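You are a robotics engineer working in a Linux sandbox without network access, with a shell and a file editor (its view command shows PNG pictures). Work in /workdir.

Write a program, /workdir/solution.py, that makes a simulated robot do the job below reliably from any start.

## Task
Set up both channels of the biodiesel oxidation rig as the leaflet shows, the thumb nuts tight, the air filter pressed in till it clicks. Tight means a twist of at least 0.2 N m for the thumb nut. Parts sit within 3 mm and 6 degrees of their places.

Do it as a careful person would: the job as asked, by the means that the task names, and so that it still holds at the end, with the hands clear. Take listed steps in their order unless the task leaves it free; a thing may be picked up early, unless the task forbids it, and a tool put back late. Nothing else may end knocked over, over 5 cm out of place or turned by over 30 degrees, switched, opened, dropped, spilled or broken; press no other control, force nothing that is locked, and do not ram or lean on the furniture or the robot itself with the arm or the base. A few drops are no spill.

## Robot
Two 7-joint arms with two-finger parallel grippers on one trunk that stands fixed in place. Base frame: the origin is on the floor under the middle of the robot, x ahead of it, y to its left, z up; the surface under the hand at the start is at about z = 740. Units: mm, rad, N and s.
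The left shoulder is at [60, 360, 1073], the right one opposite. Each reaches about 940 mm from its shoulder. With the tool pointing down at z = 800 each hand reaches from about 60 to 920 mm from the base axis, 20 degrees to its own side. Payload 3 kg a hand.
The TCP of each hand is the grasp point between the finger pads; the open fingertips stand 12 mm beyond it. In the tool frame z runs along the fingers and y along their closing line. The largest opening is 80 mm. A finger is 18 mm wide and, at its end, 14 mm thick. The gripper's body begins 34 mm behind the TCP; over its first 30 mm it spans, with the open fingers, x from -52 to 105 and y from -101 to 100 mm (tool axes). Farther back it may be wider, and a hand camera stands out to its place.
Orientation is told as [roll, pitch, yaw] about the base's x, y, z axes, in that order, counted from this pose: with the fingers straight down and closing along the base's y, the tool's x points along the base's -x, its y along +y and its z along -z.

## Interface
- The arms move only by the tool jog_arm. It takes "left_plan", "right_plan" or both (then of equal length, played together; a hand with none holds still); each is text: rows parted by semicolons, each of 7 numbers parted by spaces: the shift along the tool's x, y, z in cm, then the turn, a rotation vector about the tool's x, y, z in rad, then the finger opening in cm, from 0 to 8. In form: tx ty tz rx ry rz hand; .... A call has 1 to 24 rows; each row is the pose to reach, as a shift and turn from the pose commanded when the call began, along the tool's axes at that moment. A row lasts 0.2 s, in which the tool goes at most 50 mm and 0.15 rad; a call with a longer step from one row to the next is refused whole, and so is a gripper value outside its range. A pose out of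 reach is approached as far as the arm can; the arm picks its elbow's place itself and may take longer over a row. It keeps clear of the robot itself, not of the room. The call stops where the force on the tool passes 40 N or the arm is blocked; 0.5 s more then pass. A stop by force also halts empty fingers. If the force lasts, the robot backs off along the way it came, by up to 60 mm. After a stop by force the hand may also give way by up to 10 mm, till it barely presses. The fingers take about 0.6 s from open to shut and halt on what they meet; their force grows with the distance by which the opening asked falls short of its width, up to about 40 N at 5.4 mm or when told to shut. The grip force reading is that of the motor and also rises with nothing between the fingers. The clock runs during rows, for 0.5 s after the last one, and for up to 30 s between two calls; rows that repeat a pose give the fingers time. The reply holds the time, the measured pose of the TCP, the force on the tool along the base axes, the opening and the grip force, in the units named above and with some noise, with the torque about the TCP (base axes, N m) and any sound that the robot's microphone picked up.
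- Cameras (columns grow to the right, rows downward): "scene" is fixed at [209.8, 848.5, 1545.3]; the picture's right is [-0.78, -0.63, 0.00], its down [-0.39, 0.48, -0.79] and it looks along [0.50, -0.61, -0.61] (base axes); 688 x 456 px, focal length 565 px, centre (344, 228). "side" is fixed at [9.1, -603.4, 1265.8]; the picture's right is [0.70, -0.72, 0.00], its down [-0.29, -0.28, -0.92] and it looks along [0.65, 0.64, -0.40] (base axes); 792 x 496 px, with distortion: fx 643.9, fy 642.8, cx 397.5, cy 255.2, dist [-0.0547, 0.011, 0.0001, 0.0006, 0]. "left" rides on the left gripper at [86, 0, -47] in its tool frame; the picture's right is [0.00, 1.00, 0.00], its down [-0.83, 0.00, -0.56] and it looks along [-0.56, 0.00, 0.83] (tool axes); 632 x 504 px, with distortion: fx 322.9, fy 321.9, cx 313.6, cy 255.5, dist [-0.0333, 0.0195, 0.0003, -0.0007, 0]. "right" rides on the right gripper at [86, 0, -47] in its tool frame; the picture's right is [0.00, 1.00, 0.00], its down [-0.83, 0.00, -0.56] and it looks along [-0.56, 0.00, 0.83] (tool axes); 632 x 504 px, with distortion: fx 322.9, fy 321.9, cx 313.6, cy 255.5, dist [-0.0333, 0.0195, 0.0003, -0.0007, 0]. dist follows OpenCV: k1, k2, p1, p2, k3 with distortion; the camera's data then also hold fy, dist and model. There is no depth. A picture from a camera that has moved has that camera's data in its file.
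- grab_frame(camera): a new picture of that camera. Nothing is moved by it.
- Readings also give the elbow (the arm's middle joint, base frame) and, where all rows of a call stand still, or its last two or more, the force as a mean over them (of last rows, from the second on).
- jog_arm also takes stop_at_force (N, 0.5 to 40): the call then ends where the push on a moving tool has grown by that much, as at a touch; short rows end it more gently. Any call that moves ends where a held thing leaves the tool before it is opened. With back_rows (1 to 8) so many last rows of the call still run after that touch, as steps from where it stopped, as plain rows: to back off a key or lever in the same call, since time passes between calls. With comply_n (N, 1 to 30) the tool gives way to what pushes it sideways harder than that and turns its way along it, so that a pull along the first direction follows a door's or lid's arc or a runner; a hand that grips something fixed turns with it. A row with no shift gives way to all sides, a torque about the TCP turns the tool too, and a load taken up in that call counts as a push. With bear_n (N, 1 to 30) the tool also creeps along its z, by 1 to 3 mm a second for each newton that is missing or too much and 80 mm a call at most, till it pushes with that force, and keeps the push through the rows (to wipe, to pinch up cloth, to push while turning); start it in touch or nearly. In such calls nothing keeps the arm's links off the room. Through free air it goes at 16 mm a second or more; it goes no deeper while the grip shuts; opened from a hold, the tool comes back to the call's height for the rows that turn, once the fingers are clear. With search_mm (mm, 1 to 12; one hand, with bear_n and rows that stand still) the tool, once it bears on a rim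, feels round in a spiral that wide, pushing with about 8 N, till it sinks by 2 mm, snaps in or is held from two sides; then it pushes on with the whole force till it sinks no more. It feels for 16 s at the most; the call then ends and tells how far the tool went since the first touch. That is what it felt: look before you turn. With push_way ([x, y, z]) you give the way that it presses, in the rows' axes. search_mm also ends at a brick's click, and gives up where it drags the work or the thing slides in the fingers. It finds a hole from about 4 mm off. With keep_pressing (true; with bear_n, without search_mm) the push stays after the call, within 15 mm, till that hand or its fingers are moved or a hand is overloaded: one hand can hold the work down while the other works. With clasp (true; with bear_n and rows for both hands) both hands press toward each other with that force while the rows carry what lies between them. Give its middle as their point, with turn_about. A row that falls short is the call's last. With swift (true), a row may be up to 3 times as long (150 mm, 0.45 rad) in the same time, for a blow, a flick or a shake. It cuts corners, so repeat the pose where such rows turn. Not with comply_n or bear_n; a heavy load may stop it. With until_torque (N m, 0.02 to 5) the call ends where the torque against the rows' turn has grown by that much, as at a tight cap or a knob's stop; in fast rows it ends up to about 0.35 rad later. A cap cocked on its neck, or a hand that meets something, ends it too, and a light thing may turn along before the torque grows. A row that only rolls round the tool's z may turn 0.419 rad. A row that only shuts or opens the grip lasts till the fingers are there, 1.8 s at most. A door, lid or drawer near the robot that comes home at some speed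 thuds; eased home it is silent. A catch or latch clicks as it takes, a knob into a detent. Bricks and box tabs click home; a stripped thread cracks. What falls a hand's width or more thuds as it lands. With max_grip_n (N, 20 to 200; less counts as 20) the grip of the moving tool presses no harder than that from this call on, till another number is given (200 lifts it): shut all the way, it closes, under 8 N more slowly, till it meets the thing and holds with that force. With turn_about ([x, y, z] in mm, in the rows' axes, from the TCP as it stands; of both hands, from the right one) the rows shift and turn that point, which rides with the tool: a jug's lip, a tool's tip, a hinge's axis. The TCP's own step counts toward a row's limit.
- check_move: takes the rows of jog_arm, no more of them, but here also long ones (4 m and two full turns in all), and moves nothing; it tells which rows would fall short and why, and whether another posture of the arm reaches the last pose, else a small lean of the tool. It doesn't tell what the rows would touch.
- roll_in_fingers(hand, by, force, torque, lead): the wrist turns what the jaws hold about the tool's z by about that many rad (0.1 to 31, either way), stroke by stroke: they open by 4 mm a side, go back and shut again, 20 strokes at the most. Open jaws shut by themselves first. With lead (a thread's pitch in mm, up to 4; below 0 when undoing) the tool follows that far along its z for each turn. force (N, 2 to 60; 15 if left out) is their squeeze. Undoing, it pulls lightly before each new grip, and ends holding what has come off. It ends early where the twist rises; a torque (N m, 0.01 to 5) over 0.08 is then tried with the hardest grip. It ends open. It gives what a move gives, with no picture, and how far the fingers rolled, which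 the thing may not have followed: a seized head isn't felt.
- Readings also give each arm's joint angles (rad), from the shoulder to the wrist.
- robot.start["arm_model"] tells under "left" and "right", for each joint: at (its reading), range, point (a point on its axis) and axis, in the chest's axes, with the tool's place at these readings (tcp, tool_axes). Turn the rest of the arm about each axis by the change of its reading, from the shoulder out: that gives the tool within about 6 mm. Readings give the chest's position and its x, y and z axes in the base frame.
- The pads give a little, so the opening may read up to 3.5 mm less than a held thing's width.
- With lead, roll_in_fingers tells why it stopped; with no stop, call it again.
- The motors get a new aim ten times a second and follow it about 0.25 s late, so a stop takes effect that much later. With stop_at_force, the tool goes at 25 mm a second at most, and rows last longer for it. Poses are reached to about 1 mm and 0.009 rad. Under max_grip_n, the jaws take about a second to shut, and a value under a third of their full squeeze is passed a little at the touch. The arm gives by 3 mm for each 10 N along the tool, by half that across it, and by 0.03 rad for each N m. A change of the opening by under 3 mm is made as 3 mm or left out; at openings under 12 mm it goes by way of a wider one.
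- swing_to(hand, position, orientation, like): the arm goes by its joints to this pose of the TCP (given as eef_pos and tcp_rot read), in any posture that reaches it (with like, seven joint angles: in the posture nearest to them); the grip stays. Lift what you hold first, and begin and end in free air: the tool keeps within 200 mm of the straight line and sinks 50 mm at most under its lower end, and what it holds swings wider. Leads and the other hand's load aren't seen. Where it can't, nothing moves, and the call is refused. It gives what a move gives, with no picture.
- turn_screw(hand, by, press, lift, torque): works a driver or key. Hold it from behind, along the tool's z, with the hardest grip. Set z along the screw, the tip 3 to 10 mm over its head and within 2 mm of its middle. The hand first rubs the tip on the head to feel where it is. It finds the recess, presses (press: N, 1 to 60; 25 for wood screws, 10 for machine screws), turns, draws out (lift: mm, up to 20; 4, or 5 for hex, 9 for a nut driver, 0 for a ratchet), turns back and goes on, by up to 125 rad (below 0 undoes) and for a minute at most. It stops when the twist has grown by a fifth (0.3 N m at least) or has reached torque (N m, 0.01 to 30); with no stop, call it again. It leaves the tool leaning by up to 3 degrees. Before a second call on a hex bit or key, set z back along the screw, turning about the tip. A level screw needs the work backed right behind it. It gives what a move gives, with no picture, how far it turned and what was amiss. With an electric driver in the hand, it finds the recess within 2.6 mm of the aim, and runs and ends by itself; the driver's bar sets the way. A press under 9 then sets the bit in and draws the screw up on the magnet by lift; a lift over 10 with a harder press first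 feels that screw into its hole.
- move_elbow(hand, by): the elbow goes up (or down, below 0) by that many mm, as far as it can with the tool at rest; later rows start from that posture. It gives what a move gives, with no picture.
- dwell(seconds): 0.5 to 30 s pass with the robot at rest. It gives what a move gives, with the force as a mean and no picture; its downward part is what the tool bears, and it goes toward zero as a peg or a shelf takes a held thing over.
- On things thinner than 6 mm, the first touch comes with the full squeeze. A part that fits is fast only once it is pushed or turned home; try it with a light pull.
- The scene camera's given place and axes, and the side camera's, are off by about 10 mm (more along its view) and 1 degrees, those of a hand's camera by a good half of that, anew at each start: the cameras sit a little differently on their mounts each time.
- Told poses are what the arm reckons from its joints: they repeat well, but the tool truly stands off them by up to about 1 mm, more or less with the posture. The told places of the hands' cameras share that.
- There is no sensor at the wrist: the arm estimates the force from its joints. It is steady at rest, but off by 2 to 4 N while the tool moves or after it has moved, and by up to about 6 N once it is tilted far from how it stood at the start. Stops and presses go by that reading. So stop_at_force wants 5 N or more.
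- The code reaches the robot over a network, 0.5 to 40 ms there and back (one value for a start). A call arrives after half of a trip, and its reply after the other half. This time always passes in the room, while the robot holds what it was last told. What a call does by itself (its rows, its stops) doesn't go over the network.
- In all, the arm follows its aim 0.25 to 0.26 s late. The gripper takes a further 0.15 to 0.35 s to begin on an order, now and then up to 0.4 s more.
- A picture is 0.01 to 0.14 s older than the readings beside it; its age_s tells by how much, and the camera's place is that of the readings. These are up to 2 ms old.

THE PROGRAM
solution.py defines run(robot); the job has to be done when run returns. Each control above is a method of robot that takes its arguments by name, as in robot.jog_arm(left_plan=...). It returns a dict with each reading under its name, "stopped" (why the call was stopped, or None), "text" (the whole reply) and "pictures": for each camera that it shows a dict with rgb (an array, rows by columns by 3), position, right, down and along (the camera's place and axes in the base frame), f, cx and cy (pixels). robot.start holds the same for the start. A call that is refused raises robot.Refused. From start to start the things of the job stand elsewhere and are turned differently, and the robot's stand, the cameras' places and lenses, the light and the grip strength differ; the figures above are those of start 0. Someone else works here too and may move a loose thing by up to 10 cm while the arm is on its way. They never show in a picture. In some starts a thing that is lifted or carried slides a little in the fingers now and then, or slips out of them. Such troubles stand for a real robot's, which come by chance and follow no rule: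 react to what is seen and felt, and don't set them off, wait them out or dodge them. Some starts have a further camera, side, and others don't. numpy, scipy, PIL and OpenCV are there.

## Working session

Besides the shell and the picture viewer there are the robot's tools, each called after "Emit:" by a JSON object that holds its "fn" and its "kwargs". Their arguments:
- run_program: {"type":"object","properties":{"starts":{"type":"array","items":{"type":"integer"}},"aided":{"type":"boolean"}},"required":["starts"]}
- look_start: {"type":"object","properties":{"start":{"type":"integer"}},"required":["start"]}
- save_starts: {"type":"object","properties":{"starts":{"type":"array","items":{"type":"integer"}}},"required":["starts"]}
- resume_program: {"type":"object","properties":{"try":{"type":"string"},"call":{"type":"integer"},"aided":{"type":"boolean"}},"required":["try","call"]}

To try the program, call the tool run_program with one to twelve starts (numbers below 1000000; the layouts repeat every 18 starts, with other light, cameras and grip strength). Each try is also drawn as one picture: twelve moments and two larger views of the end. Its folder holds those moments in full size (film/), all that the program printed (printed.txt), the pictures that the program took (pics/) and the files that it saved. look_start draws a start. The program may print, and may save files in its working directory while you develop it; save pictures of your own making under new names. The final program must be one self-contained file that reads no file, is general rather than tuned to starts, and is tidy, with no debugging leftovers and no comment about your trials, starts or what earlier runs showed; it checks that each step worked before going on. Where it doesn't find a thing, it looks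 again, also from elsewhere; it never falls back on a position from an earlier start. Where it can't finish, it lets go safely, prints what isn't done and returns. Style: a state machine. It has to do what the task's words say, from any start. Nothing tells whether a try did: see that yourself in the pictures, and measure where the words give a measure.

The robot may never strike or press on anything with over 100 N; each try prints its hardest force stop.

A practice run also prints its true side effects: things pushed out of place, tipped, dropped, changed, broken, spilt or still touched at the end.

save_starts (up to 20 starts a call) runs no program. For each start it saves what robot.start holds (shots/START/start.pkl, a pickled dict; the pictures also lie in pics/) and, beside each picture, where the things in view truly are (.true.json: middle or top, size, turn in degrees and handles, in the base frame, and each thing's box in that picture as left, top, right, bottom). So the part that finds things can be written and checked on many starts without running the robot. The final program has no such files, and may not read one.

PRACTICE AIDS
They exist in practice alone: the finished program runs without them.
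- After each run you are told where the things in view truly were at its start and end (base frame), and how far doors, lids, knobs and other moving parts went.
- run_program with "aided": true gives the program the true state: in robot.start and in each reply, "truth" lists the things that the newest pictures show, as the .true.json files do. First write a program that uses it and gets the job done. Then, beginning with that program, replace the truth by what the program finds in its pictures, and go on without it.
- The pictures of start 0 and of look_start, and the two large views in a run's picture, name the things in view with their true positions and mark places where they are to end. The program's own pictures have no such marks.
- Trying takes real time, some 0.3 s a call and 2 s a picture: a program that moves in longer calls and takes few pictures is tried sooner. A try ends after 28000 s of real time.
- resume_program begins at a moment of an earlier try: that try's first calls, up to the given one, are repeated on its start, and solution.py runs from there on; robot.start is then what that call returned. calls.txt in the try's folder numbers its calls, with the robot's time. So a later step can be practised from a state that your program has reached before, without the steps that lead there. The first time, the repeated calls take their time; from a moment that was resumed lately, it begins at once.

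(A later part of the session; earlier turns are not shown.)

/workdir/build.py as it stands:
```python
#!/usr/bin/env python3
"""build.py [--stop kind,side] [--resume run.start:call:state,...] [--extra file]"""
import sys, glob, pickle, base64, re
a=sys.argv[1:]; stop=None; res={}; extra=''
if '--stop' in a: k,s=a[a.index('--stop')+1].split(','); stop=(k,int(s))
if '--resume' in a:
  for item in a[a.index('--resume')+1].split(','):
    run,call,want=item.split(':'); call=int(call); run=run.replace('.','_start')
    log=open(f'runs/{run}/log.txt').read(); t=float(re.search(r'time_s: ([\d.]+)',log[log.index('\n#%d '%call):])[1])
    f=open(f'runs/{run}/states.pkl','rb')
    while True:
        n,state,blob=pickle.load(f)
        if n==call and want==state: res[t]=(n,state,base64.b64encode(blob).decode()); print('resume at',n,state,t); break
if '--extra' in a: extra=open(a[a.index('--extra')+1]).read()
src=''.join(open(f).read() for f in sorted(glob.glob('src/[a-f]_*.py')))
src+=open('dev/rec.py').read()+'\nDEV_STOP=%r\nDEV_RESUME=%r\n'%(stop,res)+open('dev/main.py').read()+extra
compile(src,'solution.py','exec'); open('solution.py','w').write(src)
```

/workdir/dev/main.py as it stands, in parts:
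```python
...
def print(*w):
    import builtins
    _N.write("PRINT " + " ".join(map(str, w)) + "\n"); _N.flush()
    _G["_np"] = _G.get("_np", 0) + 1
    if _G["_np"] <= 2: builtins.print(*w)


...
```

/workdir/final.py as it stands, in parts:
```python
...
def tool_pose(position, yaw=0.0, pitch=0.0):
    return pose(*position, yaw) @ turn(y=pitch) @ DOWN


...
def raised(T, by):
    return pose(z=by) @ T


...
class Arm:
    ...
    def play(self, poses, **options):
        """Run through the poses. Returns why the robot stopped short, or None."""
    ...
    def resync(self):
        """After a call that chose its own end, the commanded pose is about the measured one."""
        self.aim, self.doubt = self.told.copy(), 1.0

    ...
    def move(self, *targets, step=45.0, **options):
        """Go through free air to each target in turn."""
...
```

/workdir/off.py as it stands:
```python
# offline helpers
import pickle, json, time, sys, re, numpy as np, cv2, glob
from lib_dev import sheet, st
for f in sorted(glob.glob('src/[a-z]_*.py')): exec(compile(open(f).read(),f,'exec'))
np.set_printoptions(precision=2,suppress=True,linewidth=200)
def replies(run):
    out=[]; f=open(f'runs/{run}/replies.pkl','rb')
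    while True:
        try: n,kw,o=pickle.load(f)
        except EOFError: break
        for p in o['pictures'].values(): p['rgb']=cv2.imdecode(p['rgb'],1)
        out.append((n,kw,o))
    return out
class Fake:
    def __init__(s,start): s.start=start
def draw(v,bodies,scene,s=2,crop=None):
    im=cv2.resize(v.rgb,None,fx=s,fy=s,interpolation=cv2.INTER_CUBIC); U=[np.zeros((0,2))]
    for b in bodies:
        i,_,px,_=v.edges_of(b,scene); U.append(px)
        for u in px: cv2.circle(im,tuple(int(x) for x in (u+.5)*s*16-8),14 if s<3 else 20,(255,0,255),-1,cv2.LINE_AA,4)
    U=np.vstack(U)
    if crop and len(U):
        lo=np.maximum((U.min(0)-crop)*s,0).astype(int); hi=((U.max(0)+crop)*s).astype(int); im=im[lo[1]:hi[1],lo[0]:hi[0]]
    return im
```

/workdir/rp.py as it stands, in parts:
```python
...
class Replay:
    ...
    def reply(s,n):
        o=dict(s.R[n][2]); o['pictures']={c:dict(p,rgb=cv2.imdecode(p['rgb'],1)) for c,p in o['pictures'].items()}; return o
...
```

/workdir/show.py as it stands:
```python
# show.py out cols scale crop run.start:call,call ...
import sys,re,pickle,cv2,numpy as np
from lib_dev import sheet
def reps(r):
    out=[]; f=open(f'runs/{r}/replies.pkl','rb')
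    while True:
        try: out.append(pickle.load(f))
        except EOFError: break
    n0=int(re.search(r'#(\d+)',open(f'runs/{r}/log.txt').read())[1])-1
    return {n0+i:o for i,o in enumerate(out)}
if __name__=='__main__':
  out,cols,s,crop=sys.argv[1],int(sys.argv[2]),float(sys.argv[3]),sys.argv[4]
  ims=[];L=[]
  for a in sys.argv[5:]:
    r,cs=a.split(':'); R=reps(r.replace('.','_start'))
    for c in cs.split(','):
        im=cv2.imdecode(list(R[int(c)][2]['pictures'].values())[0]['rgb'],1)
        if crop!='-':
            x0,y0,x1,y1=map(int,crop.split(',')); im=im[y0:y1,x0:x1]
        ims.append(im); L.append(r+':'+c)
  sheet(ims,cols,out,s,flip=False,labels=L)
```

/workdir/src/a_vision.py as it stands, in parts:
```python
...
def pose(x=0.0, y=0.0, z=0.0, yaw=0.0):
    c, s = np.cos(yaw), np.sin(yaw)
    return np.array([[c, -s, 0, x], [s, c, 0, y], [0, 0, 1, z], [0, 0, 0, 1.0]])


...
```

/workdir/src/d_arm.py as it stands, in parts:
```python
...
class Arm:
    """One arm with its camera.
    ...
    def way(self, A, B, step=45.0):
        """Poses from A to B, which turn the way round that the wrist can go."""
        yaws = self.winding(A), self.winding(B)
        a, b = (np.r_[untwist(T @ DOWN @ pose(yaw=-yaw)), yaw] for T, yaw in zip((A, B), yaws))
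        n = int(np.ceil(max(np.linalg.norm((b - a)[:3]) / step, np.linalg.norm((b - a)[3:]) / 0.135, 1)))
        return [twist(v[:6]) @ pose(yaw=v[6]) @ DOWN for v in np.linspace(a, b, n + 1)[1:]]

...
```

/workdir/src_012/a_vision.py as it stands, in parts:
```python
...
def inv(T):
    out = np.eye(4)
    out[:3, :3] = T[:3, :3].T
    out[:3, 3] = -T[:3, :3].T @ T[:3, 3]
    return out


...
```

```bash
cd /workdir && sed -n 1,191p src/b_shapes.py
```

```text
# ---------------------------------------------------------------- the rig and its parts
# Sizes in mm. The rig's origin is on the bench between the wells, x to the back, y to channel A.
# A part's origin is on its main axis at its lowest point.

DECK = 55.0
WELL_Y, POST_Y, RING_Y, PORT_X, PORT_Y = 42.0, 77.0, 117.0, 50.0, 35.0
AIR_X, PROBE_X = 50.0, -38.0
RACK_TOP = 42.0
OUTER_LEG = {"bridge": 28.0}    # how far the legs are off the origin, where none is on it


def rig_shape():
    s = Shape()
    s.boxes.append((-60, -153, 0, 70, 153, DECK))
    s.line((-60, -72, DECK), (-60, 72, DECK))
    s.line((70, -72, DECK), (70, 72, DECK), (1, 0, 0), 1)
    s.circle(AIR_X, 0, DECK, 3.0, 1)
    s.circle(PROBE_X, 0, DECK, 2.3, 1)
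    for side in (1, -1):
        s.line((-56, side * 76, DECK - 0.6), (66, side * 76, DECK - 0.6), (0, side, 0), 1)
        s.circle(0, side * WELL_Y, DECK, 20.4, 1)
        s.circle(0, side * RING_Y, DECK + 7, 25.6, -1)
        s.circle(0, side * RING_Y, DECK + 8, 30, 1)
        s.circle(0, side * RING_Y, DECK, 30, 1)
        s.circle(0, side * RING_Y, DECK, 25.6, -1)
        for a in np.linspace(0, 2 * np.pi, 40, endpoint=False):
            s.cylinders.append((27.8 * np.cos(a), side * RING_Y + 27.8 * np.sin(a), DECK, DECK + 7.5, 2.4))
        s.cylinder(0, side * POST_Y, DECK, 125, 6.5, (False, True))
        s.cylinder(0, side * POST_Y, 125, 151.2, 4, (False, False))
        s.circle(0, side * POST_Y, 152.3, 3.1)
        s.cylinder(PORT_X, side * PORT_Y, DECK, 123.4, 4.9, (False, False))
        s.cylinder(PORT_X, side * PORT_Y, 123.4, 141.4, 7.4)
        s.circle(PORT_X, side * PORT_Y, 140.8, 3.2, 1)
    s.paint("black", [(x, y, DECK) for x in (-10, 10) for y in (-WELL_Y, WELL_Y)])
    return s.done()


def sleeve_shape():
    s = Shape()
    s.cylinder(0, 0, 1, 46, 20, (True, False))
    s.cylinder(0, 0, 46, 58, 23)
    s.circle(0, 0, 58, 17.5)
    return s.done()


def glass_shape(r, height):
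    s = Shape(clear=True)
    s.cylinder(0, 0, 0.4, height - 0.3, r - 0.15)
    s.circle(0, 0, height - 0.3, r - 2)
    s.circle(0, 0, height - 16, r + 0.2)
    s.circle(0, 0, height - 13, r + 0.2)
    s.paint("glass", [(0, 0, z) for z in np.linspace(0.4, 0.9, 8) * height])
    return s.done()


def plate(s, r, ear, ear_r, z0, z1):
    """A drop-shaped plate whose ear lies on the x axis."""
    a = np.arccos((r - ear_r) / ear)
    for z in (z0, z1):
        s.circle(0, 0, z, r, start=a, end=2 * np.pi - a)
        s.circle(ear, 0, z, ear_r, start=-a, end=a)
        s.circle(ear, 0, z, 4.4)
        for side in (1, -1):
            n = np.array([np.cos(a), side * np.sin(a), 0])
            s.line(n * r + (0, 0, z), n * ear_r + (ear, 0, z), n)
    for t in np.linspace(0, 1, 9):
        s.cylinders.append((t * ear, 0, z0, z1, r + t * (ear_r - r)))


def cover_shape():
    s = Shape()
    plate(s, 26.85, 40, 8.85, 7, 15)
    s.circle(-9, 0, 15, 6.3, 1)
    s.cylinder(12, 0, 15, 23, 6.4)
    s.circle(12, 0, 22.6, 3.25, 1)
    s.cylinder(0, 0, 0, 7, 21, (True, False))
    s.circle(-9, 0, 0, 6.3, 1)
    s.circle(12, 0, 0, 3.25, 1)
    s.paint("blue", [(x, y, 15) for x, y in ((-21, 0), (-8, 17), (-8, -17), (10, 16), (10, -16), (28, 6), (28, -6))])
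    return s.done()


def head_shape():
    s = Shape()
    plate(s, 18.85, 35, 8.85, 7, 15)
    s.circle(7, 0, 15, 3.35, 1)
    s.circle(-7, 0, 15, 3.35, 1)
    s.cylinder(0, 0, 0, 7, 12, (True, False))
    s.circle(7, 0, 0, 3.35, 1)
    s.circle(-7, 0, 0, 3.35, 1)
    s.paint("red", [(x, y, 15) for x, y in ((-14, 0), (0, 12), (0, -12), (14, 8), (14, -8), (24, 0))])
    return s.done()


def nut_shape():
    s = Shape()
    s.cylinder(0, 0, 4, 14, 13)
    s.cylinder(0, 0, 0, 4, 8, (True, False))
    s.circle(0, 0, 14, 4, 1)
    s.circle(0, 0, 0, 4, 1)
    s.paint("black", [(x, y, 11) for x, y in ((7, 0), (-7, 0), (0, 7), (0, -7))])
    return s.done()


def lance_shape():
    """The long leg on the z axis, the short one 50 mm along x."""
    s = Shape()
    s.cylinder(0, 0, 0, 105, 2.9, (True, False))
    s.cylinder(50, 0, 93, 105, 2.9, (True, False))
    for x in (0, 50):
        s.cylinder(x, 0, 105, 111.5, 4.85)
        s.cylinder(x, 0, 111.5, 130, 2.9, (False, False))
    s.box((14, -5.8, 132.6), (36, 5.8, 146.8))
    s.boxes += [(-2, -2.9, 130, 13, 2.9, 142), (37, -2.9, 130, 52, 2.9, 142)]
    s.paint("green", [(x, 0, 140) for x in (19, 25, 31)] + [(0, 0, 108), (50, 0, 108)])
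    return s.done()


def bridge_shape():
    s = Shape()
    for x in (-28, 28):
        s.cylinder(x, 0, 0, 14, 3, (True, False))
        s.cylinder(x, 0, 14, 20, 4.85)
        s.cylinder(x, 0, 20, 39, 2.8, (False, False))
    s.box((-11.7, -5.8, 41.5), (11.7, 5.8, 55.6))
    s.boxes += [(-30, -2.8, 39, -13, 2.8, 51), (13, -2.8, 39, 30, 2.8, 51)]
    s.paint("yellow", [(x, 0, 48.5) for x in (-7, 0, 7)] + [(-28, 0, 17), (28, 0, 17)])
    return s.done()


def electrode_shape():
    s = Shape()
    s.cylinder(0, 0, 0, 58, 5.9, (True, False))
    s.cylinder(0, 0, 58, 82.5, 8.9)
    s.circle(0, 0, 84, 7.5)
    s.paint("black", [(0, 0, z) for z in (42, 50, 58, 66)])
    return s.done()


def probe_shape():
    s = Shape()
    s.cylinder(0, 0, 0.5, 36, 1.9, (True, False))
    s.cylinder(0, 0, 36, 64.5, 7)
    s.circle(0, 0, 66, 5.5)
    s.paint("orange", [(0, 0, z) for z in (42, 51, 60)])
    return s.done()


def filter_shape():
    s = Shape()
    s.cylinder(0, 0, 1.5, 12, 2.8, (True, False))
    s.cylinder(0, 0, 12.5, 56, 11)
    s.circle(0, 0, 26, 11)
    s.circle(0, 0, 44, 11)
    s.circle(0, 0, 58, 9)
    s.paint("sky", [(0, 0, z) for z in (29, 33, 37, 41)], 11)
    return s.done()


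def rack_shape(depth, width):
    s = Shape()
    s.box((-depth / 2, -width / 2, 0), (depth / 2, width / 2, RACK_TOP), foot=False)
    return s.done()


SHAPES = {"rig": rig_shape(), "sleeve": sleeve_shape(), "tube": glass_shape(16, 120),
          "cup": glass_shape(25, 70), "cover": cover_shape(), "head": head_shape(), "nut": nut_shape(),
          "lance": lance_shape(), "bridge": bridge_shape(), "electrode": electrode_shape(),
          "probe": probe_shape(), "filter": filter_shape(),
          "glass rack": rack_shape(76, 204), "electrode rack": rack_shape(80, 210)}

# What each rack holds, and where in its own frame.
SLOTS = {"glass rack": [("lance", pose(-23.5, -83.5, 5) @ turn(y=0.022)),
                        ("lance", pose(-23.5, -41.5, 5) @ turn(y=0.022)),
                        ("tube", pose(-1, 5.5, 6)), ("tube", pose(-1, 65.5, 6))],
         "electrode rack": [("bridge", pose(30, 55, 28, np.pi / 2)), ("bridge", pose(30, -45, 28, np.pi / 2)),
                            ("electrode", pose(-20, 85, 6)), ("electrode", pose(-20, 35, 6)),
                            ("probe", pose(-20, -20, 6)), ("filter", pose(-20, -75, 30))]}


def full_rack(name):
    """A rack with all that it holds, in the colour of its first two parts."""
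    s = Shape()
    s.add(SHAPES[name], np.eye(4))
    for kind, slot in SLOTS[name]:
        s.add(SHAPES[kind], slot)
    first = [(SHAPES[kind], slot) for kind, slot in SLOTS[name][:2]]
    s.paint(first[0][0].colour, np.vstack([apply(slot, shape.spots) for shape, slot in first]))
    return s.done()
```

```bash
cd /workdir && cat dev/main.py && cat dev/rec.py | head -80 && ls dev
```

```text
import io, base64, traceback
np.set_printoptions(precision=2, suppress=True, linewidth=220)
_G = globals(); _N = None; _R = None


class _P(pickle.Pickler):
    def persistent_id(self, o):
        if isinstance(o, Recorder): return ("robot",)
        if isinstance(o, type) and _G.get(o.__name__) is o: return ("class", o.__name__)
        if isinstance(o, Shape):
            for k, v in SHAPES.items():
                if v is o: return ("shape", k)
        if isinstance(o, Kind):
            for k, v in KINDS.items():
                if v is o: return ("kind", k)
        if isinstance(o, View): return ("none",)
        if isinstance(o, dict) and "pictures" in o and o["pictures"]: return ("none",)


class _U(pickle.Unpickler):
    def persistent_load(self, p):
        return {"robot": lambda: _R, "class": lambda: _G[p[1]], "shape": lambda: SHAPES[p[1]], "kind": lambda: KINDS[p[1]], "none": lambda: None}[p[0]]()


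def note(*w):
    if w[0] == "STATE":
        job = w[2]
        b = io.BytesIO(); _P(b, 4).dump(job)
        with open("states.pkl", "ab") as f: pickle.dump((_R.n, w[1], b.getvalue()), f)
        if w[1] == "choose":
            _N.write("=== %s call %d t=%.0f\n" % (job.todo[:1], _R.n, _R.t)); _N.flush()
            if job.todo and (job.todo[0] == DEV_STOP): job.todo = []
            return
        w = ("--", w[1])
    _N.write("%4d " % _R.n + " ".join("%.2f" % x if isinstance(x, float) else str(x) for x in w).replace("np.float64", "").replace("array", "") + "\n"); _N.flush()


def print(*w):
    import builtins
    _N.write("PRINT " + " ".join(map(str, w)) + "\n"); _N.flush()
    _G["_np"] = _G.get("_np", 0) + 1
    if _G["_np"] <= 2: builtins.print(*w)


def run(robot):
    global _N, _R
    _R = Recorder(robot); _N = open("notes.txt", "w")
    try:
        if DEV_RESUME:
            n, state, blob = DEV_RESUME[min(DEV_RESUME, key=lambda t: abs(t - robot.start["time_s"]))]
            _R.n = n
            job = _U(io.BytesIO(base64.b64decode(blob))).load()
            for k, v in vars(Job(_Blank(robot))).items():
                if not hasattr(job, k): setattr(job, k, v)
            job.run(getattr(job, state))
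        else:
            Job(_R).run()
    except Exception:
        _N.write(traceback.format_exc()); _N.flush(); print(traceback.format_exc()[-600:])


class _Blank:
    def __init__(self, robot):
        p = dict(position=[0, 0, 0], right=[1, 0, 0], down=[0, 1, 0], along=[0, 0, 1])
        self.start = dict(robot.start, pictures=dict(left=p, right=p), arm_model={n: dict(point=[[0, 0, 0]]) for n in ("left", "right")})
        for n in ("left", "right"):
            for k, v in (("_eef_pos", [0, 0, 0]), ("_tcp_rot", [0, 0, 0]), ("_finger_gap", 0), ("_force", [0, 0, 0]), ("_grasp_force", 0)): self.start.setdefault(n + k, v)
        self.start.setdefault("chest position", [0, 0, 0])


# ================================================================ dev recorder
import pickle, time as _time


class Recorder:
    def __init__(self, robot):
        self._r = robot; self.start = robot.start; self.Refused = robot.Refused; self.n = 0; self.t = robot.start.get("time_s", 0)
        self.log = open("log.txt", "w"); self.f = open("replies.pkl", "wb"); self._dump("start", {}, robot.start)

    def _dump(self, name, kw, o):
        o = dict(o); P = {}
        for c, p in o.get("pictures", {}).items():
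            if c in ("left", "right"):
                p = dict(p); p["rgb"] = cv2.imencode(".png", np.asarray(p["rgb"]))[1]; P[c] = p
        o["pictures"] = P
        pickle.dump((name, kw, o), self.f); self.f.flush()

    def __getattr__(self, name):
        def call(**kw):
            self.n += 1
            self.log.write("\n#%d %s %s\n" % (self.n, name, {k: (v if not isinstance(v, str) or len(v) < 20 else "%d rows ..%s" % (v.count(";") + 1, v.split(";")[-1])) for k, v in kw.items()}))
            o = getattr(self._r, name)(**kw)
            self.t = o.get("time_s", self.t)
            self.log.write(o.get("text", "") + "\nSTOPPED=%s KEYS=%s\n" % (o.get("stopped"), [k for k in o if not k.startswith(("left_", "right_", "chest")) and k not in ("text", "stopped", "time_s", "pictures")])); self.log.flush()
            self._dump(name, kw, o)
            return o
        return call
drops.py
hand.py
main.py
nonuts.py
rec.py
survey.py
topple.py
topple2.py
x1.py
```

```bash
cd /workdir && cat > dev/x2.py <<'EOF'


def run(robot):
    f = open("exp.txt", "w")
    for side, name in ((-1, "right"),):
        arm = Arm(robot, name)
        def go(tag, poses, **o):
            arm.play(poses, **o)
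            e = (arm.told - arm.aim)[:3, 3]
            f.write("%s %-8s %6.2f %6.2f %6.2f  t=%.1f\n" % (name, tag, *e, arm.reply["time_s"])); f.flush()
        P = tool_pose((725, -65, 985), -1.57)
        for rep, frm in enumerate(((-120, -130, 0), (-120, -130, 0), (-100, 80, 0))):
            Q = pose(*frm) @ raised(P, 30)
            go("away", arm.way(arm.goal, Q))
            go("over", arm.way(Q, raised(P, 30)) + [raised(P, 12)])
            go("stay", [raised(P, 12)])
            go("hover", [raised(P, 4)])
            go("stay", [raised(P, 4)])
            for h in (2.5, 1, -0.5, -2, -3.5, -5):
                go("d%.1f" % h, [raised(P, h)], stop_at_force=8)
            go("up", [raised(P, 4)])
            go("d6", [raised(P, h) for h in (2.5, 1, -0.5, -2)], stop_at_force=8)
            go("d6", [raised(P, h) for h in (-3.5, -5, -6.5, -8)], stop_at_force=8)
            go("d6", [raised(P, h) for h in (-9.5, -11, -12.5, -14)], stop_at_force=8)
            for k in range(3): go("stay", [arm.goal])
            for k in range(3):
                for d in (0.3, 0.6, 0.9, 0.6, 0.3, 0)[:6 if k == 0 else 0]:
                    go("y%.1f" % d, [pose(0, d, -14) @ P])
EOF
python3 build.py --extra dev/x2.py
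```

```text
(no output)
```

Emit:
{"fn": "run_program", "kwargs": {"starts": [103]}}

```text
start 103: the program ran to its end; ended at 64 s after 72 calls; force stops 0; side effects: none; picture: runs/028_start103/film.png
truly, at the start (base frame, mm): heat sleeve middle [665.0, 243.0, 769.0], turned -82.0 degrees; reaction tube middle [775.0, 407.0, 806.0], turned -90.0 degrees; measuring cup middle [671.0, 421.0, 775.0], turned -60.0 degrees; cup cover middle [581.0, 280.0, 752.0], turned -102.0 degrees; tube head middle [587.0, 181.0, 747.0], turned 119.0 degrees; air lance middle [780.0, 300.0, 817.0], turned 0.0 degrees; electrode middle [757.0, -160.0, 788.0], turned -90.0 degrees; vapour bridge middle [807.0, -190.0, 796.0], turned -90.0 degrees; heat sleeve middle [685.0, -133.0, 769.0], turned -97.0 degrees; reaction tube middle [775.0, 347.0, 806.0], turned -90.0 degrees; measuring cup middle [603.0, -292.0, 775.0], turned -99.0 degrees; cup cover middle [599.0, -190.0, 752.0], turned 113.0 degrees; tube head middle [557.0, -94.0, 747.0], turned -74.0 degrees; air lance middle [780.0, 258.0, 817.0], turned 0.0 degrees; electrode middle [757.0, -210.0, 788.0], turned -90.0 degrees; vapour bridge middle [807.0, -290.0, 796.0], turned -90.0 degrees
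truly, at the end (base frame, mm): heat sleeve middle [665.0, 243.0, 769.0], turned -82.0 degrees; reaction tube middle [775.0, 407.0, 806.0], turned -90.0 degrees; measuring cup middle [671.0, 421.0, 775.0], turned -60.0 degrees; cup cover middle [581.0, 280.0, 752.0], turned -102.0 degrees; tube head middle [587.0, 181.0, 747.0], turned 119.0 degrees; air lance middle [780.0, 300.0, 817.0], turned 0.0 degrees; electrode middle [757.0, -160.0, 788.0], turned -90.0 degrees; vapour bridge middle [807.0, -190.0, 796.0], turned -90.0 degrees; heat sleeve middle [685.0, -133.0, 769.0], turned -97.0 degrees; reaction tube middle [775.0, 347.0, 806.0], turned -90.0 degrees; measuring cup middle [603.0, -292.0, 775.0], turned -99.0 degrees; cup cover middle [599.0, -190.0, 752.0], turned 113.0 degrees; tube head middle [557.0, -94.0, 747.0], turned -74.0 degrees; air lance middle [780.0, 258.0, 817.0], turned 0.0 degrees; electrode middle [757.0, -210.0, 788.0], turned -90.0 degrees; vapour bridge middle [807.0, -290.0, 796.0], turned -90.0 degrees
```

```bash
cd /workdir && cat runs/028_start103/exp.txt
```

```text
right away       0.41   0.16   0.03  t=3.0
right over       0.21  -0.04  -0.67  t=4.6
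right stay       0.01   0.26  -0.47  t=5.3
right hover     -0.09   0.16  -0.37  t=6.0
right stay       0.01   0.06  -0.17  t=6.8
right d2.5       0.11   0.26  -0.17  t=7.5
right d1.0       0.01   0.26  -0.27  t=8.2
right d-0.5     -0.09  -0.04  -0.17  t=8.9
right d-2.0      0.01   0.26   0.13  t=9.6
right d-3.5      0.21   0.26  -0.07  t=10.3
right d-5.0     -0.19   0.16  -0.67  t=11.0
right up         0.11   0.16  -0.57  t=11.8
right d6        -0.09   0.06  -0.47  t=13.1
right d6         0.21  -0.04  -0.47  t=14.4
right d6         0.41  -0.14  -0.27  t=15.7
right stay       0.41  -0.14  -0.17  t=16.4
right stay       0.41  -0.14  -0.17  t=17.1
right stay       0.41  -0.14  -0.17  t=17.8
right y0.3       0.41  -0.44  -0.17  t=18.5
right y0.6      -0.19   0.26   0.13  t=19.2
right y0.9      -0.19  -0.14   0.23  t=20.0
right y0.6      -0.19   0.16   0.13  t=20.7
right y0.3      -0.19   0.46   0.13  t=21.4
right y0.0       0.51  -0.04  -0.17  t=22.1
right away       0.81   0.96  -0.07  t=24.4
right over      -0.09   1.66  -0.17  t=25.9
right stay       0.61   0.06   0.03  t=27.4
right hover      0.31   0.26  -0.97  t=28.1
right stay       0.41   0.26  -0.67  t=28.8
right d2.5       0.61   0.16  -0.17  t=29.5
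right d1.0       0.81   0.06   0.23  t=30.2
right d-0.5      0.61  -0.04  -0.87  t=30.9
right d-2.0      0.61   0.06  -0.57  t=31.6
right d-3.5      0.61   0.06   0.03  t=32.3
right d-5.0      0.51   0.26  -0.67  t=33.0
right up         0.41   0.16  -0.37  t=33.8
right d6         0.41   0.06  -0.17  t=35.1
right d6         0.41   0.16  -0.67  t=36.4
right d6         0.41   0.26  -0.67  t=37.7
right stay       0.51   0.26  -0.57  t=38.4
right stay       0.51   0.26  -0.57  t=39.1
right stay       0.51   0.26  -0.57  t=39.8
right y0.3       0.51  -0.04  -0.57  t=40.5
right y0.6       0.51  -0.34  -0.57  t=41.2
right y0.9      -0.29   0.16  -0.37  t=41.9
right y0.6      -0.29   0.36  -0.37  t=42.7
right y0.3       0.41  -0.04  -0.57  t=43.4
right y0.0       0.41   0.36  -0.67  t=44.1
right away      38.81 -30.54 -17.87  t=45.2
right over      38.61 -31.14 -16.67  t=46.5
right stay      38.91 -30.44 -17.47  t=47.2
right hover     39.11 -30.84 -17.47  t=47.9
right stay      39.21 -30.84 -17.27  t=48.6
right d2.5      39.21 -30.64 -16.87  t=49.3
right d1.0      38.71 -30.84 -17.07  t=50.0
right d-0.5     38.81 -31.04 -17.07  t=50.8
right d-2.0     38.91 -30.74 -17.27  t=51.5
right d-3.5     38.61 -30.84 -17.17  t=52.2
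right d-5.0     38.91 -30.74 -16.87  t=52.9
right up        38.61 -30.94 -17.27  t=53.6
right d6        38.71 -30.74 -17.07  t=54.9
right d6        38.51 -30.94 -17.17  t=56.2
right d6        38.81 -30.94 -17.27  t=57.5
right stay      38.81 -30.94 -17.07  t=58.2
right stay      38.81 -30.94 -16.97  t=59.0
right stay      38.81 -30.94 -17.07  t=59.7
right y0.3      38.81 -31.24 -17.07  t=60.4
right y0.6      38.11 -30.54 -17.07  t=61.1
right y0.9      38.21 -30.94 -16.97  t=61.8
right y0.6      38.21 -30.64 -17.07  t=62.5
right y0.3      38.21 -30.34 -17.07  t=63.2
right y0.0      38.91 -30.84 -17.07  t=63.9
```

```bash
cd /workdir && cat > dev/x2.py <<'EOF'


def trim(self, gain, most=5, good=0.25):
    goal, tried = self.goal, []
    shift = np.zeros(3)
    for k in range(most):
        error = (self.tool - goal)[:3, 3] * (1, 1, 0)
        tried.append((np.linalg.norm(error), k, shift))
        if tried[-1][0] < good:
            break
        shift = shift - gain * error if k < most - 1 else min(tried)[2]
        self.play([pose(*shift) @ goal])
    self.aim = inv(self.local) @ goal
    return k


def run(robot):
    f = open("exp.txt", "w"); rng = np.random.default_rng(int(robot.start["left_eef_pos"][0]))
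    arms = {s: Arm(robot, n) for s, n in ((1, "left"), (-1, "right"))}
    for side in (1, -1):
        arm = arms[side]
        for rep in range(14):
            P = tool_pose(np.array((725, 50 + 117 * side, 960)) + rng.normal(0, 8, 3), 1.57 * side)
            Q = pose(-120 + rng.normal(0, 30), side * 130 + rng.normal(0, 30), 0) @ P
            arm.move(Q); arm.resync(); arm.move(raised(Q, -8))
            arm.move(raised(Q, 20), raised(P, 20), raised(P, 12), step=35)
            arm.move(raised(P, 4))
            def e(): return list((arm.tool - P)[:2, 3])
            row = e()
            arm.play([raised(P, h) for h in (2.5, 1, -0.5)], stop_at_force=8); row += e()
            arm.play([raised(P, 12)]); arm.play([raised(P, 4)]); row += e()
            k = trim(arm, 0.7); row += e()
            arm.play([raised(P, h) for h in (2.5, 1, -0.5)], stop_at_force=8); row += e()
            arm.play([raised(P, h) for h in np.arange(-2, -15, -1.5)], stop_at_force=8); row += e()
            f.write("%d %d " % (side, k) + " ".join("%6.2f" % v for v in row) + "\n"); f.flush()
        arm.move(tool_pose((450, 350 * side, 1050)))
EOF
python3 build.py --extra dev/x2.py
```

```text
(no output)
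```

Emit:
{"fn": "run_program", "kwargs": {"starts": [103,101]}}

```text
start 103: the program ran to its end; ended at 420 s after 348 calls; force stops 0; side effects: none; picture: runs/029_start103/film.png
truly, at the start (base frame, mm): heat sleeve middle [665.0, 243.0, 769.0], turned -82.0 degrees; reaction tube middle [775.0, 407.0, 806.0], turned -90.0 degrees; measuring cup middle [671.0, 421.0, 775.0], turned -60.0 degrees; cup cover middle [581.0, 280.0, 752.0], turned -102.0 degrees; tube head middle [587.0, 181.0, 747.0], turned 119.0 degrees; air lance middle [780.0, 300.0, 817.0], turned 0.0 degrees; electrode middle [757.0, -160.0, 788.0], turned -90.0 degrees; vapour bridge middle [807.0, -190.0, 796.0], turned -90.0 degrees; heat sleeve middle [685.0, -133.0, 769.0], turned -97.0 degrees; reaction tube middle [775.0, 347.0, 806.0], turned -90.0 degrees; measuring cup middle [603.0, -292.0, 775.0], turned -99.0 degrees; cup cover middle [599.0, -190.0, 752.0], turned 113.0 degrees; tube head middle [557.0, -94.0, 747.0], turned -74.0 degrees; air lance middle [780.0, 258.0, 817.0], turned 0.0 degrees; electrode middle [757.0, -210.0, 788.0], turned -90.0 degrees; vapour bridge middle [807.0, -290.0, 796.0], turned -90.0 degrees
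truly, at the end (base frame, mm): heat sleeve middle [665.0, 243.0, 769.0], turned -82.0 degrees; reaction tube middle [775.0, 407.0, 806.0], turned -90.0 degrees; measuring cup middle [671.0, 421.0, 775.0], turned -60.0 degrees; cup cover middle [581.0, 280.0, 752.0], turned -102.0 degrees; tube head middle [587.0, 181.0, 747.0], turned 119.0 degrees; air lance middle [780.0, 300.0, 817.0], turned 0.0 degrees; electrode middle [757.0, -160.0, 788.0], turned -90.0 degrees; vapour bridge middle [807.0, -190.0, 796.0], turned -90.0 degrees; heat sleeve middle [685.0, -133.0, 769.0], turned -97.0 degrees; reaction tube middle [775.0, 347.0, 806.0], turned -90.0 degrees; measuring cup middle [603.0, -292.0, 775.0], turned -99.0 degrees; cup cover middle [599.0, -190.0, 752.0], turned 113.0 degrees; tube head middle [557.0, -94.0, 747.0], turned -74.0 degrees; air lance middle [780.0, 258.0, 817.0], turned 0.0 degrees; electrode middle [757.0, -210.0, 788.0], turned -90.0 degrees; vapour bridge middle [807.0, -290.0, 796.0], turned -90.0 degrees

start 101: the program ran to its end; ended at 417 s after 334 calls; force stops 0; side effects: none; picture: runs/029_start101/film.png
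truly, at the start (base frame, mm): heat sleeve middle [674.0, 296.0, 769.0], turned -72.0 degrees; reaction tube middle [775.0, 407.0, 806.0], turned -90.0 degrees; measuring cup middle [591.0, 402.0, 775.0], turned -66.0 degrees; cup cover middle [587.0, 307.0, 752.0], turned -101.0 degrees; tube head middle [556.0, 149.0, 747.0], turned 91.0 degrees; air lance middle [780.0, 300.0, 817.0], turned 0.0 degrees; electrode middle [757.0, -160.0, 788.0], turned -90.0 degrees; vapour bridge middle [807.0, -190.0, 796.0], turned -90.0 degrees; heat sleeve middle [678.0, -156.0, 769.0], turned -106.0 degrees; reaction tube middle [775.0, 347.0, 806.0], turned -90.0 degrees; measuring cup middle [607.0, -321.0, 775.0], turned -74.0 degrees; cup cover middle [601.0, -186.0, 752.0], turned 81.0 degrees; tube head middle [562.0, -84.0, 747.0], turned -67.0 degrees; air lance middle [780.0, 258.0, 817.0], turned 0.0 degrees; electrode middle [757.0, -210.0, 788.0], turned -90.0 degrees; vapour bridge middle [807.0, -290.0, 796.0], turned -90.0 degrees
truly, at the end (base frame, mm): heat sleeve middle [674.0, 296.0, 769.0], turned -72.0 degrees; reaction tube middle [775.0, 407.0, 806.0], turned -90.0 degrees; measuring cup middle [591.0, 402.0, 775.0], turned -66.0 degrees; cup cover middle [587.0, 307.0, 752.0], turned -101.0 degrees; tube head middle [556.0, 149.0, 747.0], turned 91.0 degrees; air lance middle [780.0, 300.0, 817.0], turned 0.0 degrees; electrode middle [757.0, -160.0, 788.0], turned -90.0 degrees; vapour bridge middle [807.0, -190.0, 796.0], turned -90.0 degrees; heat sleeve middle [678.0, -156.0, 769.0], turned -106.0 degrees; reaction tube middle [775.0, 347.0, 806.0], turned -90.0 degrees; measuring cup middle [607.0, -321.0, 775.0], turned -74.0 degrees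; cup cover middle [601.0, -186.0, 752.0], turned 81.0 degrees; tube head middle [562.0, -84.0, 747.0], turned -67.0 degrees; air lance middle [780.0, 258.0, 817.0], turned 0.0 degrees; electrode middle [757.0, -210.0, 788.0], turned -90.0 degrees; vapour bridge middle [807.0, -290.0, 796.0], turned -90.0 degrees
```

```bash
cd /workdir && cat runs/029_start10[13]/exp.txt && python3 - <<'EOF'
import numpy as np
A=np.vstack([np.loadtxt('/workdir/runs/029_start%d/exp.txt'%s) for s in (101,103)])
for i,n in enumerate(['hover','entry','hover2','trimmed','entry2','deep']):
    r=np.hypot(A[:,2+2*i],A[:,3+2*i]); print(n,'rms %.2f p90 %.2f max %.2f  >0.6: %d'%(np.sqrt((r**2).mean()),np.percentile(r,90),r.max(),(r>0.6).sum()))
print(np.corrcoef(A[:,2],A[:,4])[0,1],np.corrcoef(A[:,3],A[:,5])[0,1],A[:,1].mean())
EOF
```

```text
1 4  -0.44   0.64  -0.44   0.14  -0.24  -0.16  -0.14   0.14   0.16  -0.16  -0.24  -0.06
1 3  -0.44   0.08  -0.24   0.08   0.26   0.08   0.16   0.18   0.16  -0.02   0.36  -0.02
1 4  -0.66   0.38  -0.26  -0.62   0.24  -0.32   0.14  -0.12   0.34  -0.02  -0.06  -0.12
1 4  -0.48   0.06   0.32   0.16   0.52   0.16   0.42   0.06   0.12  -0.24   0.22  -0.14
1 4   0.43   0.09   0.53  -0.01  -0.07   0.29   0.23   0.19  -0.07   0.29   0.63   0.29
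1 1   0.00  -0.56   0.20  -0.36  -0.10  -0.26  -0.10  -0.16   0.00  -0.16   0.10  -0.26
1 1   0.03  -0.13  -0.17   0.07  -0.27  -0.13  -0.07  -0.03   0.03   0.07  -0.27  -0.33
1 0  -0.06   0.13   0.04  -0.07  -0.06  -0.07  -0.06  -0.07   0.24  -0.37   0.34  -0.57
1 0   0.19  -0.66   0.19   0.04   0.19  -0.16   0.19  -0.16   0.19  -0.16   0.59   0.24
1 4  -0.28  -0.39   0.32   0.21   0.32  -0.09  -0.28  -0.09  -0.38   0.31  -0.18  -0.09
1 4  -0.38  -0.55   0.02   0.35   0.42   0.05  -0.58   0.05   0.12   0.15   0.02   0.05
1 0  -0.89   0.22  -0.09  -0.18  -0.19  -0.08  -0.19  -0.08  -0.19  -0.28  -0.29  -0.48
1 4   0.30  -0.44   0.10   0.66  -0.00   0.76   0.30  -0.14   0.20  -0.54  -0.00  -0.34
1 2  -0.34   0.17  -0.34   0.17   0.46   0.17   0.16   0.17   0.26  -0.13   0.36  -0.23
-1 0  -0.54  -0.15   0.16  -0.05  -0.04   0.05  -0.04   0.05  -0.04  -0.15  -0.04  -0.05
-1 4  -0.11  -0.02   0.09  -0.02  -0.11  -0.42  -0.01  -0.62   0.09  -0.52   0.09  -0.62
-1 4   0.60  -0.48   0.40  -0.18  -0.20  -0.18   0.40  -0.28   0.60  -0.08   0.30  -0.48
-1 4  -0.04  -0.23   0.06  -0.23  -0.44   0.17  -0.14   0.17  -0.44   0.07  -0.24   0.17
-1 0   0.15   0.33   0.05   0.13   0.05   0.03   0.05   0.03   0.05   0.13  -0.55  -0.17
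-1 0   0.07  -0.23   0.17  -0.23   0.17  -0.03   0.17  -0.03   0.27  -0.23   0.37   0.07
-1 0  -0.06  -0.23   0.44   0.17   0.14  -0.03   0.14  -0.03   0.24  -0.03   0.44   0.17
-1 2   0.37  -0.14  -0.23  -0.04  -0.23   0.16  -0.23   0.06  -0.03   0.16  -0.03  -0.14
-1 0   0.50   0.19   0.60   0.09  -0.00  -0.01  -0.00  -0.01   0.10   0.09   0.20   0.29
-1 4   0.48   0.10   0.08   0.10  -0.32   0.20   0.28  -0.10   0.28  -0.00   0.28   0.20
-1 4   0.41  -0.41   0.41  -0.21  -0.49  -0.31   0.51   0.09   0.21   0.09   0.01   0.09
-1 1  -0.21   0.28  -0.31  -0.12  -0.31   0.18  -0.11   0.08  -0.11  -0.12  -0.11  -0.42
-1 4  -0.17   0.13   0.13   0.13  -0.17   0.23   0.03   0.33   0.13   0.23   0.13   0.43
-1 4  -0.07   0.20   0.43   0.50   0.33  -0.40  -0.17  -0.40   0.03  -0.10   0.13   0.50
1 4   0.48  -0.68  -0.32  -0.18  -0.22  -0.48  -0.22  -0.28  -0.22  -0.38  -0.22  -0.58
1 4   0.24  -0.29   0.04  -0.49   0.04  -0.29  -0.06  -0.39   0.24  -0.19  -0.06  -0.29
1 0  -0.62   0.37  -0.02  -0.23  -0.12  -0.03  -0.12  -0.03   0.08  -0.03   0.48   0.07
1 1   0.17   0.16   0.17   0.06  -0.23   0.16  -0.03   0.06   0.07   0.26   0.27   0.06
1 3  -0.56  -0.30  -0.06   0.10  -0.26   0.30   0.04   0.10   0.04   0.20  -0.06   0.00
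1 4  -0.21   0.16   0.39  -0.04   0.29  -0.34   0.49   0.16   0.49   0.26   0.79  -0.04
1 4   0.29   0.14   0.09  -0.26   0.39   0.24   0.19   0.24  -0.11   0.34  -0.11  -0.16
1 4  -0.09  -0.56  -0.29  -0.36  -0.19   0.24  -0.39   0.14  -0.09   0.24  -0.49   0.44
1 4   0.35   0.38  -0.35  -0.32  -0.35  -0.42   0.15   0.18  -0.45  -0.32   0.35  -0.02
1 2  -0.07  -0.07   0.03  -0.27  -0.37  -0.17   0.03  -0.07   0.13  -0.47   0.13  -0.47
1 4   0.03   0.18  -0.17   0.28  -0.07   0.28   0.03   0.08  -0.37   0.38   0.03   0.58
1 3  -0.89  -0.70  -0.09   0.30  -0.29   0.40  -0.19   0.10  -0.19   0.50   0.01  -0.30
1 4   0.22   0.12   0.42  -0.38   0.32  -0.18   0.62  -0.08   0.62  -0.28   0.02  -0.08
1 4  -0.59  -0.18   0.71  -0.48   0.31  -0.28  -0.49   0.32  -0.19   0.12  -0.09  -0.18
-1 0   0.04  -0.06   0.24   0.04   0.04   0.24   0.04   0.24  -0.06   0.34   0.14   0.54
-1 4   0.42  -0.53   0.22  -0.43  -0.08  -0.53   0.22   0.47   0.12   0.67   0.12   0.57
-1 4   0.27  -0.02   0.07  -0.02   0.07  -0.32   0.27  -0.32   0.17  -0.22   0.17  -0.22
-1 4  -0.12   0.50   0.08   0.00   0.18  -0.20   0.18  -0.20   0.38  -0.20  -0.22  -0.40
-1 4  -0.20  -0.19   0.00   0.11  -0.30   0.21  -0.20   0.21   0.00   0.41   0.40   0.31
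-1 0   0.19  -0.39   0.09  -0.49  -0.21   0.11  -0.21   0.11  -0.21   0.31  -0.41   0.21
-1 4   0.17  -1.19  -0.13  -0.49  -0.23  -0.39   0.07  -0.19  -0.03  -0.09  -0.53  -0.79
-1 0   0.05  -0.06  -0.35   0.54   0.05   0.24   0.05   0.24  -0.15   0.24  -0.05   0.24
-1 1   0.21   0.49  -0.29   0.09  -0.39   0.09  -0.19   0.09  -0.09   0.19  -0.19   0.39
-1 3   1.03  -0.08   0.33  -0.18   0.63  -0.08   0.23  -0.08   0.23  -0.18   0.03  -0.28
-1 4   0.23  -0.68   0.33  -0.28   0.43  -0.38   0.23  -0.38   0.23  -0.08  -0.17  -0.58
-1 4   0.58  -0.05   0.08   0.15   0.28   0.15  -0.32  -0.25  -0.22  -0.25   0.08  -0.15
-1 1  -0.19  -0.23   0.01  -0.03  -0.29  -0.03  -0.19  -0.03   0.11  -0.23  -0.29   0.07
-1 1   0.21   0.21   0.21  -0.09   0.41   0.31   0.11  -0.09  -0.29   0.01  -0.09   0.21
hover rms 0.54 p90 0.77 max 1.20  >0.6: 15
entry rms 0.39 p90 0.59 max 0.86  >0.6: 6
hover2 rms 0.38 p90 0.54 max 0.76  >0.6: 2
trimmed rms 0.32 p90 0.52 max 0.63  >0.6: 2
entry2 rms 0.35 p90 0.54 max 0.68  >0.6: 3
deep rms 0.44 p90 0.63 max 0.95  >0.6: 9
0.23127383914807687 0.16263778812139193 2.5892857142857144
```

```bash
cd /workdir && cat rp.py && python3 - <<'EOF'
import re,glob,numpy as np
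for f in sorted(glob.glob('/workdir/runs/01[5789]_*/notes.txt')+glob.glob('/workdir/runs/02[67]_*/notes.txt')):
    step=None; out=[]
    for l in open(f):
        m=re.match(r"=== \[\('(\w+)', (-?\d)\)",l)
        if m: step=(m[1],int(m[2]))
        if ' check ' in l and '--' not in l and step and step[0] in('cover','head'):
            v=[float(x) for x in re.findall(r'-?\d+\.?\d*',l[l.index('['):])]
            ear=40 if step[0]=='cover' else 35
            out.append('%s%+d (%5.2f %5.2f z%5.2f)'%(step[0][0],step[1],v[0],v[1]+ear*v[5]/1e3,v[2]))
    if out: print(f.split('/')[-2].ljust(13),*out)
EOF
```

```text
# offline replay helpers
from off import *
import io
from show import reps
_G=globals()
class Replay:
    Refused=Exception
    def __init__(s,R,n): s.R,s.n=R,n
    def __getattr__(s,name):
        def call(**kw):
            s.n+=1
            while s.R[s.n][0]!=name if s.n in s.R else s.n<2000: s.n+=1
            return s.reply(s.n)
        return call
    def reply(s,n):
        o=dict(s.R[n][2]); o['pictures']={c:dict(p,rgb=cv2.imdecode(p['rgb'],1)) for c,p in o['pictures'].items()}; return o
def states(run):
    out=[]; f=open(f'runs/{run}/states.pkl','rb')
    while True:
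        try: out.append(pickle.load(f))
        except EOFError: return out
_cache={}
def load(run,call,state=None):
    """the job as it was at the last state entry at or before this call"""
    run=run.replace('.','_start')
    if run not in _cache: _cache[run]=(reps(run),states(run))
    R,S=_cache[run]
    n,name,blob=[s for s in S if s[0]<=call and state in (None,s[1])][-1]
    rob=Replay(R,n)
    class U(pickle.Unpickler):
        def persistent_load(s,p): return {"robot": lambda: rob, "class": lambda: _G[p[1]], "shape": lambda: SHAPES[p[1]], "kind": lambda: KINDS[p[1]], "none": lambda: None}[p[0]]()
    job=U(io.BytesIO(blob)).load(); job.state_name=name
    return job
def view_at(run,call):
    job=load(run,call-1); rob=job.robot; o=rob.reply(call); name=list(o['pictures'])[0]
    arm=job.arms[1 if name=='left' else -1]
    arm.gap=next(rob.R[k][2][name+'_finger_gap'] for k in range(call,-1,-1) if name+'_finger_gap' in rob.R[k][2])
    rob.n=call-1
    return job,arm,job.look(arm)
def note(*w):
    if VERB and w[0]!='STATE': print(*["%.2f"%x if isinstance(x,float) else x for x in w])
VERB=False
import off; off.note=note
015_start1    c-1 ( 0.29 -0.45 z-0.21) c+1 ( 0.11  0.28 z-0.37) h+1 ( 0.28 -0.76 z-0.30) h-1 (-0.29  0.61 z-0.03)
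015_start10   c-1 ( 0.17 -0.42 z-0.03) c+1 ( 0.48 -0.12 z-0.26) h+1 (-0.47 -0.21 z 3.66) h+1 (-0.10  0.34 z-0.19) h-1 (-0.30  0.27 z 3.43) h-1 (-0.22  0.41 z-0.03)
015_start14   c-1 ( 0.10 -0.13 z-0.13) c+1 ( 0.18 -0.32 z-0.23) h+1 (-0.21  0.11 z 0.02) h-1 (-0.21  0.68 z-0.03)
015_start15   c-1 (-0.06  0.32 z-0.03) c+1 (-0.31  0.52 z-0.35) h+1 (-0.01  0.18 z-0.35) h-1 (-0.64  0.42 z-0.27)
017_start12   c-1 ( 0.00 -0.45 z-0.31) c+1 (-0.06  0.07 z-0.05) h+1 ( 0.14 -0.35 z-0.06) h-1 (-0.12  0.74 z-0.04)
017_start3    c-1 (-0.12 -0.70 z 0.12)
017_start8    c-1 ( 0.56 -0.25 z 0.09) c+1 (-0.19  0.16 z-0.25) h+1 ( 0.68  0.03 z 3.06) h+1 (-0.19  0.23 z-0.37) h-1 (-0.36  0.24 z 0.00)
018_start9    c-1 (-0.23 -0.19 z-0.02) c+1 (-0.47  0.10 z 0.10) h+1 (-0.35 -0.62 z-0.46) h-1 (-0.26  0.57 z-0.19)
019_start2    c-1 ( 0.49 -0.48 z-0.09) c+1 (-0.31  0.54 z 0.02) h+1 ( 0.22  0.42 z-0.01) h-1 (-0.23 -0.45 z 0.02)
019_start5    c-1 ( 0.12  0.08 z-0.06) c+1 (-0.37  0.14 z-0.09) h+1 ( 0.18  0.34 z-0.16) h-1 (-0.18 -0.03 z-0.05)
026_start100  c-1 ( 0.11  0.57 z-0.14) c+1 ( 0.23  0.38 z-0.14) h+1 ( 0.58 -0.04 z 2.63) h+1 ( 0.05 -0.77 z 0.11) h-1 ( 0.79 -0.09 z 2.65) h-1 ( 0.14  0.15 z-0.29)
026_start101  c-1 (-0.08 -0.53 z 0.17) c+1 ( 0.19  0.32 z-0.22) h+1 ( 0.28 -0.69 z-0.14) h-1 (-0.41  0.26 z-0.03)
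026_start102  c-1 ( 0.41 -0.25 z-0.16) c+1 (-0.35  0.49 z-0.30) h+1 ( 0.05 -0.26 z-0.02) h-1 (-0.29 -0.21 z-0.16)
026_start104  c-1 ( 0.00 -0.55 z 0.02) c+1 (-0.16  0.46 z 0.00) h+1 ( 0.18 -0.70 z-0.19) h-1 ( 0.36  0.30 z-0.38)
026_start105  c-1 ( 0.19 -0.46 z 0.32) c+1 (-0.51  0.25 z-0.03) h+1 ( 0.15 -0.62 z-0.12) h-1 ( 0.30  0.66 z 1.48) h-1 (-0.18 -0.15 z-0.41)
026_start106  c-1 (-0.07 -0.31 z 0.12) c+1 (-0.16  0.54 z-0.06) h+1 ( 0.26 -0.49 z-0.10) h-1 ( 0.41  0.59 z-0.07)
026_start107  c-1 ( 0.41  0.39 z 3.81) c-1 ( 0.18 -0.40 z-0.08) c+1 ( 0.57  0.34 z 0.12) h+1 ( 0.23  0.02 z-0.17) h-1 ( 0.00  0.59 z-0.25)
027_start103  c-1 ( 0.77  0.33 z-0.14) c+1 (-0.28  0.49 z-0.17) h+1 ( 0.30  0.26 z-0.14) h-1 ( 0.22 -0.13 z-0.07)
```

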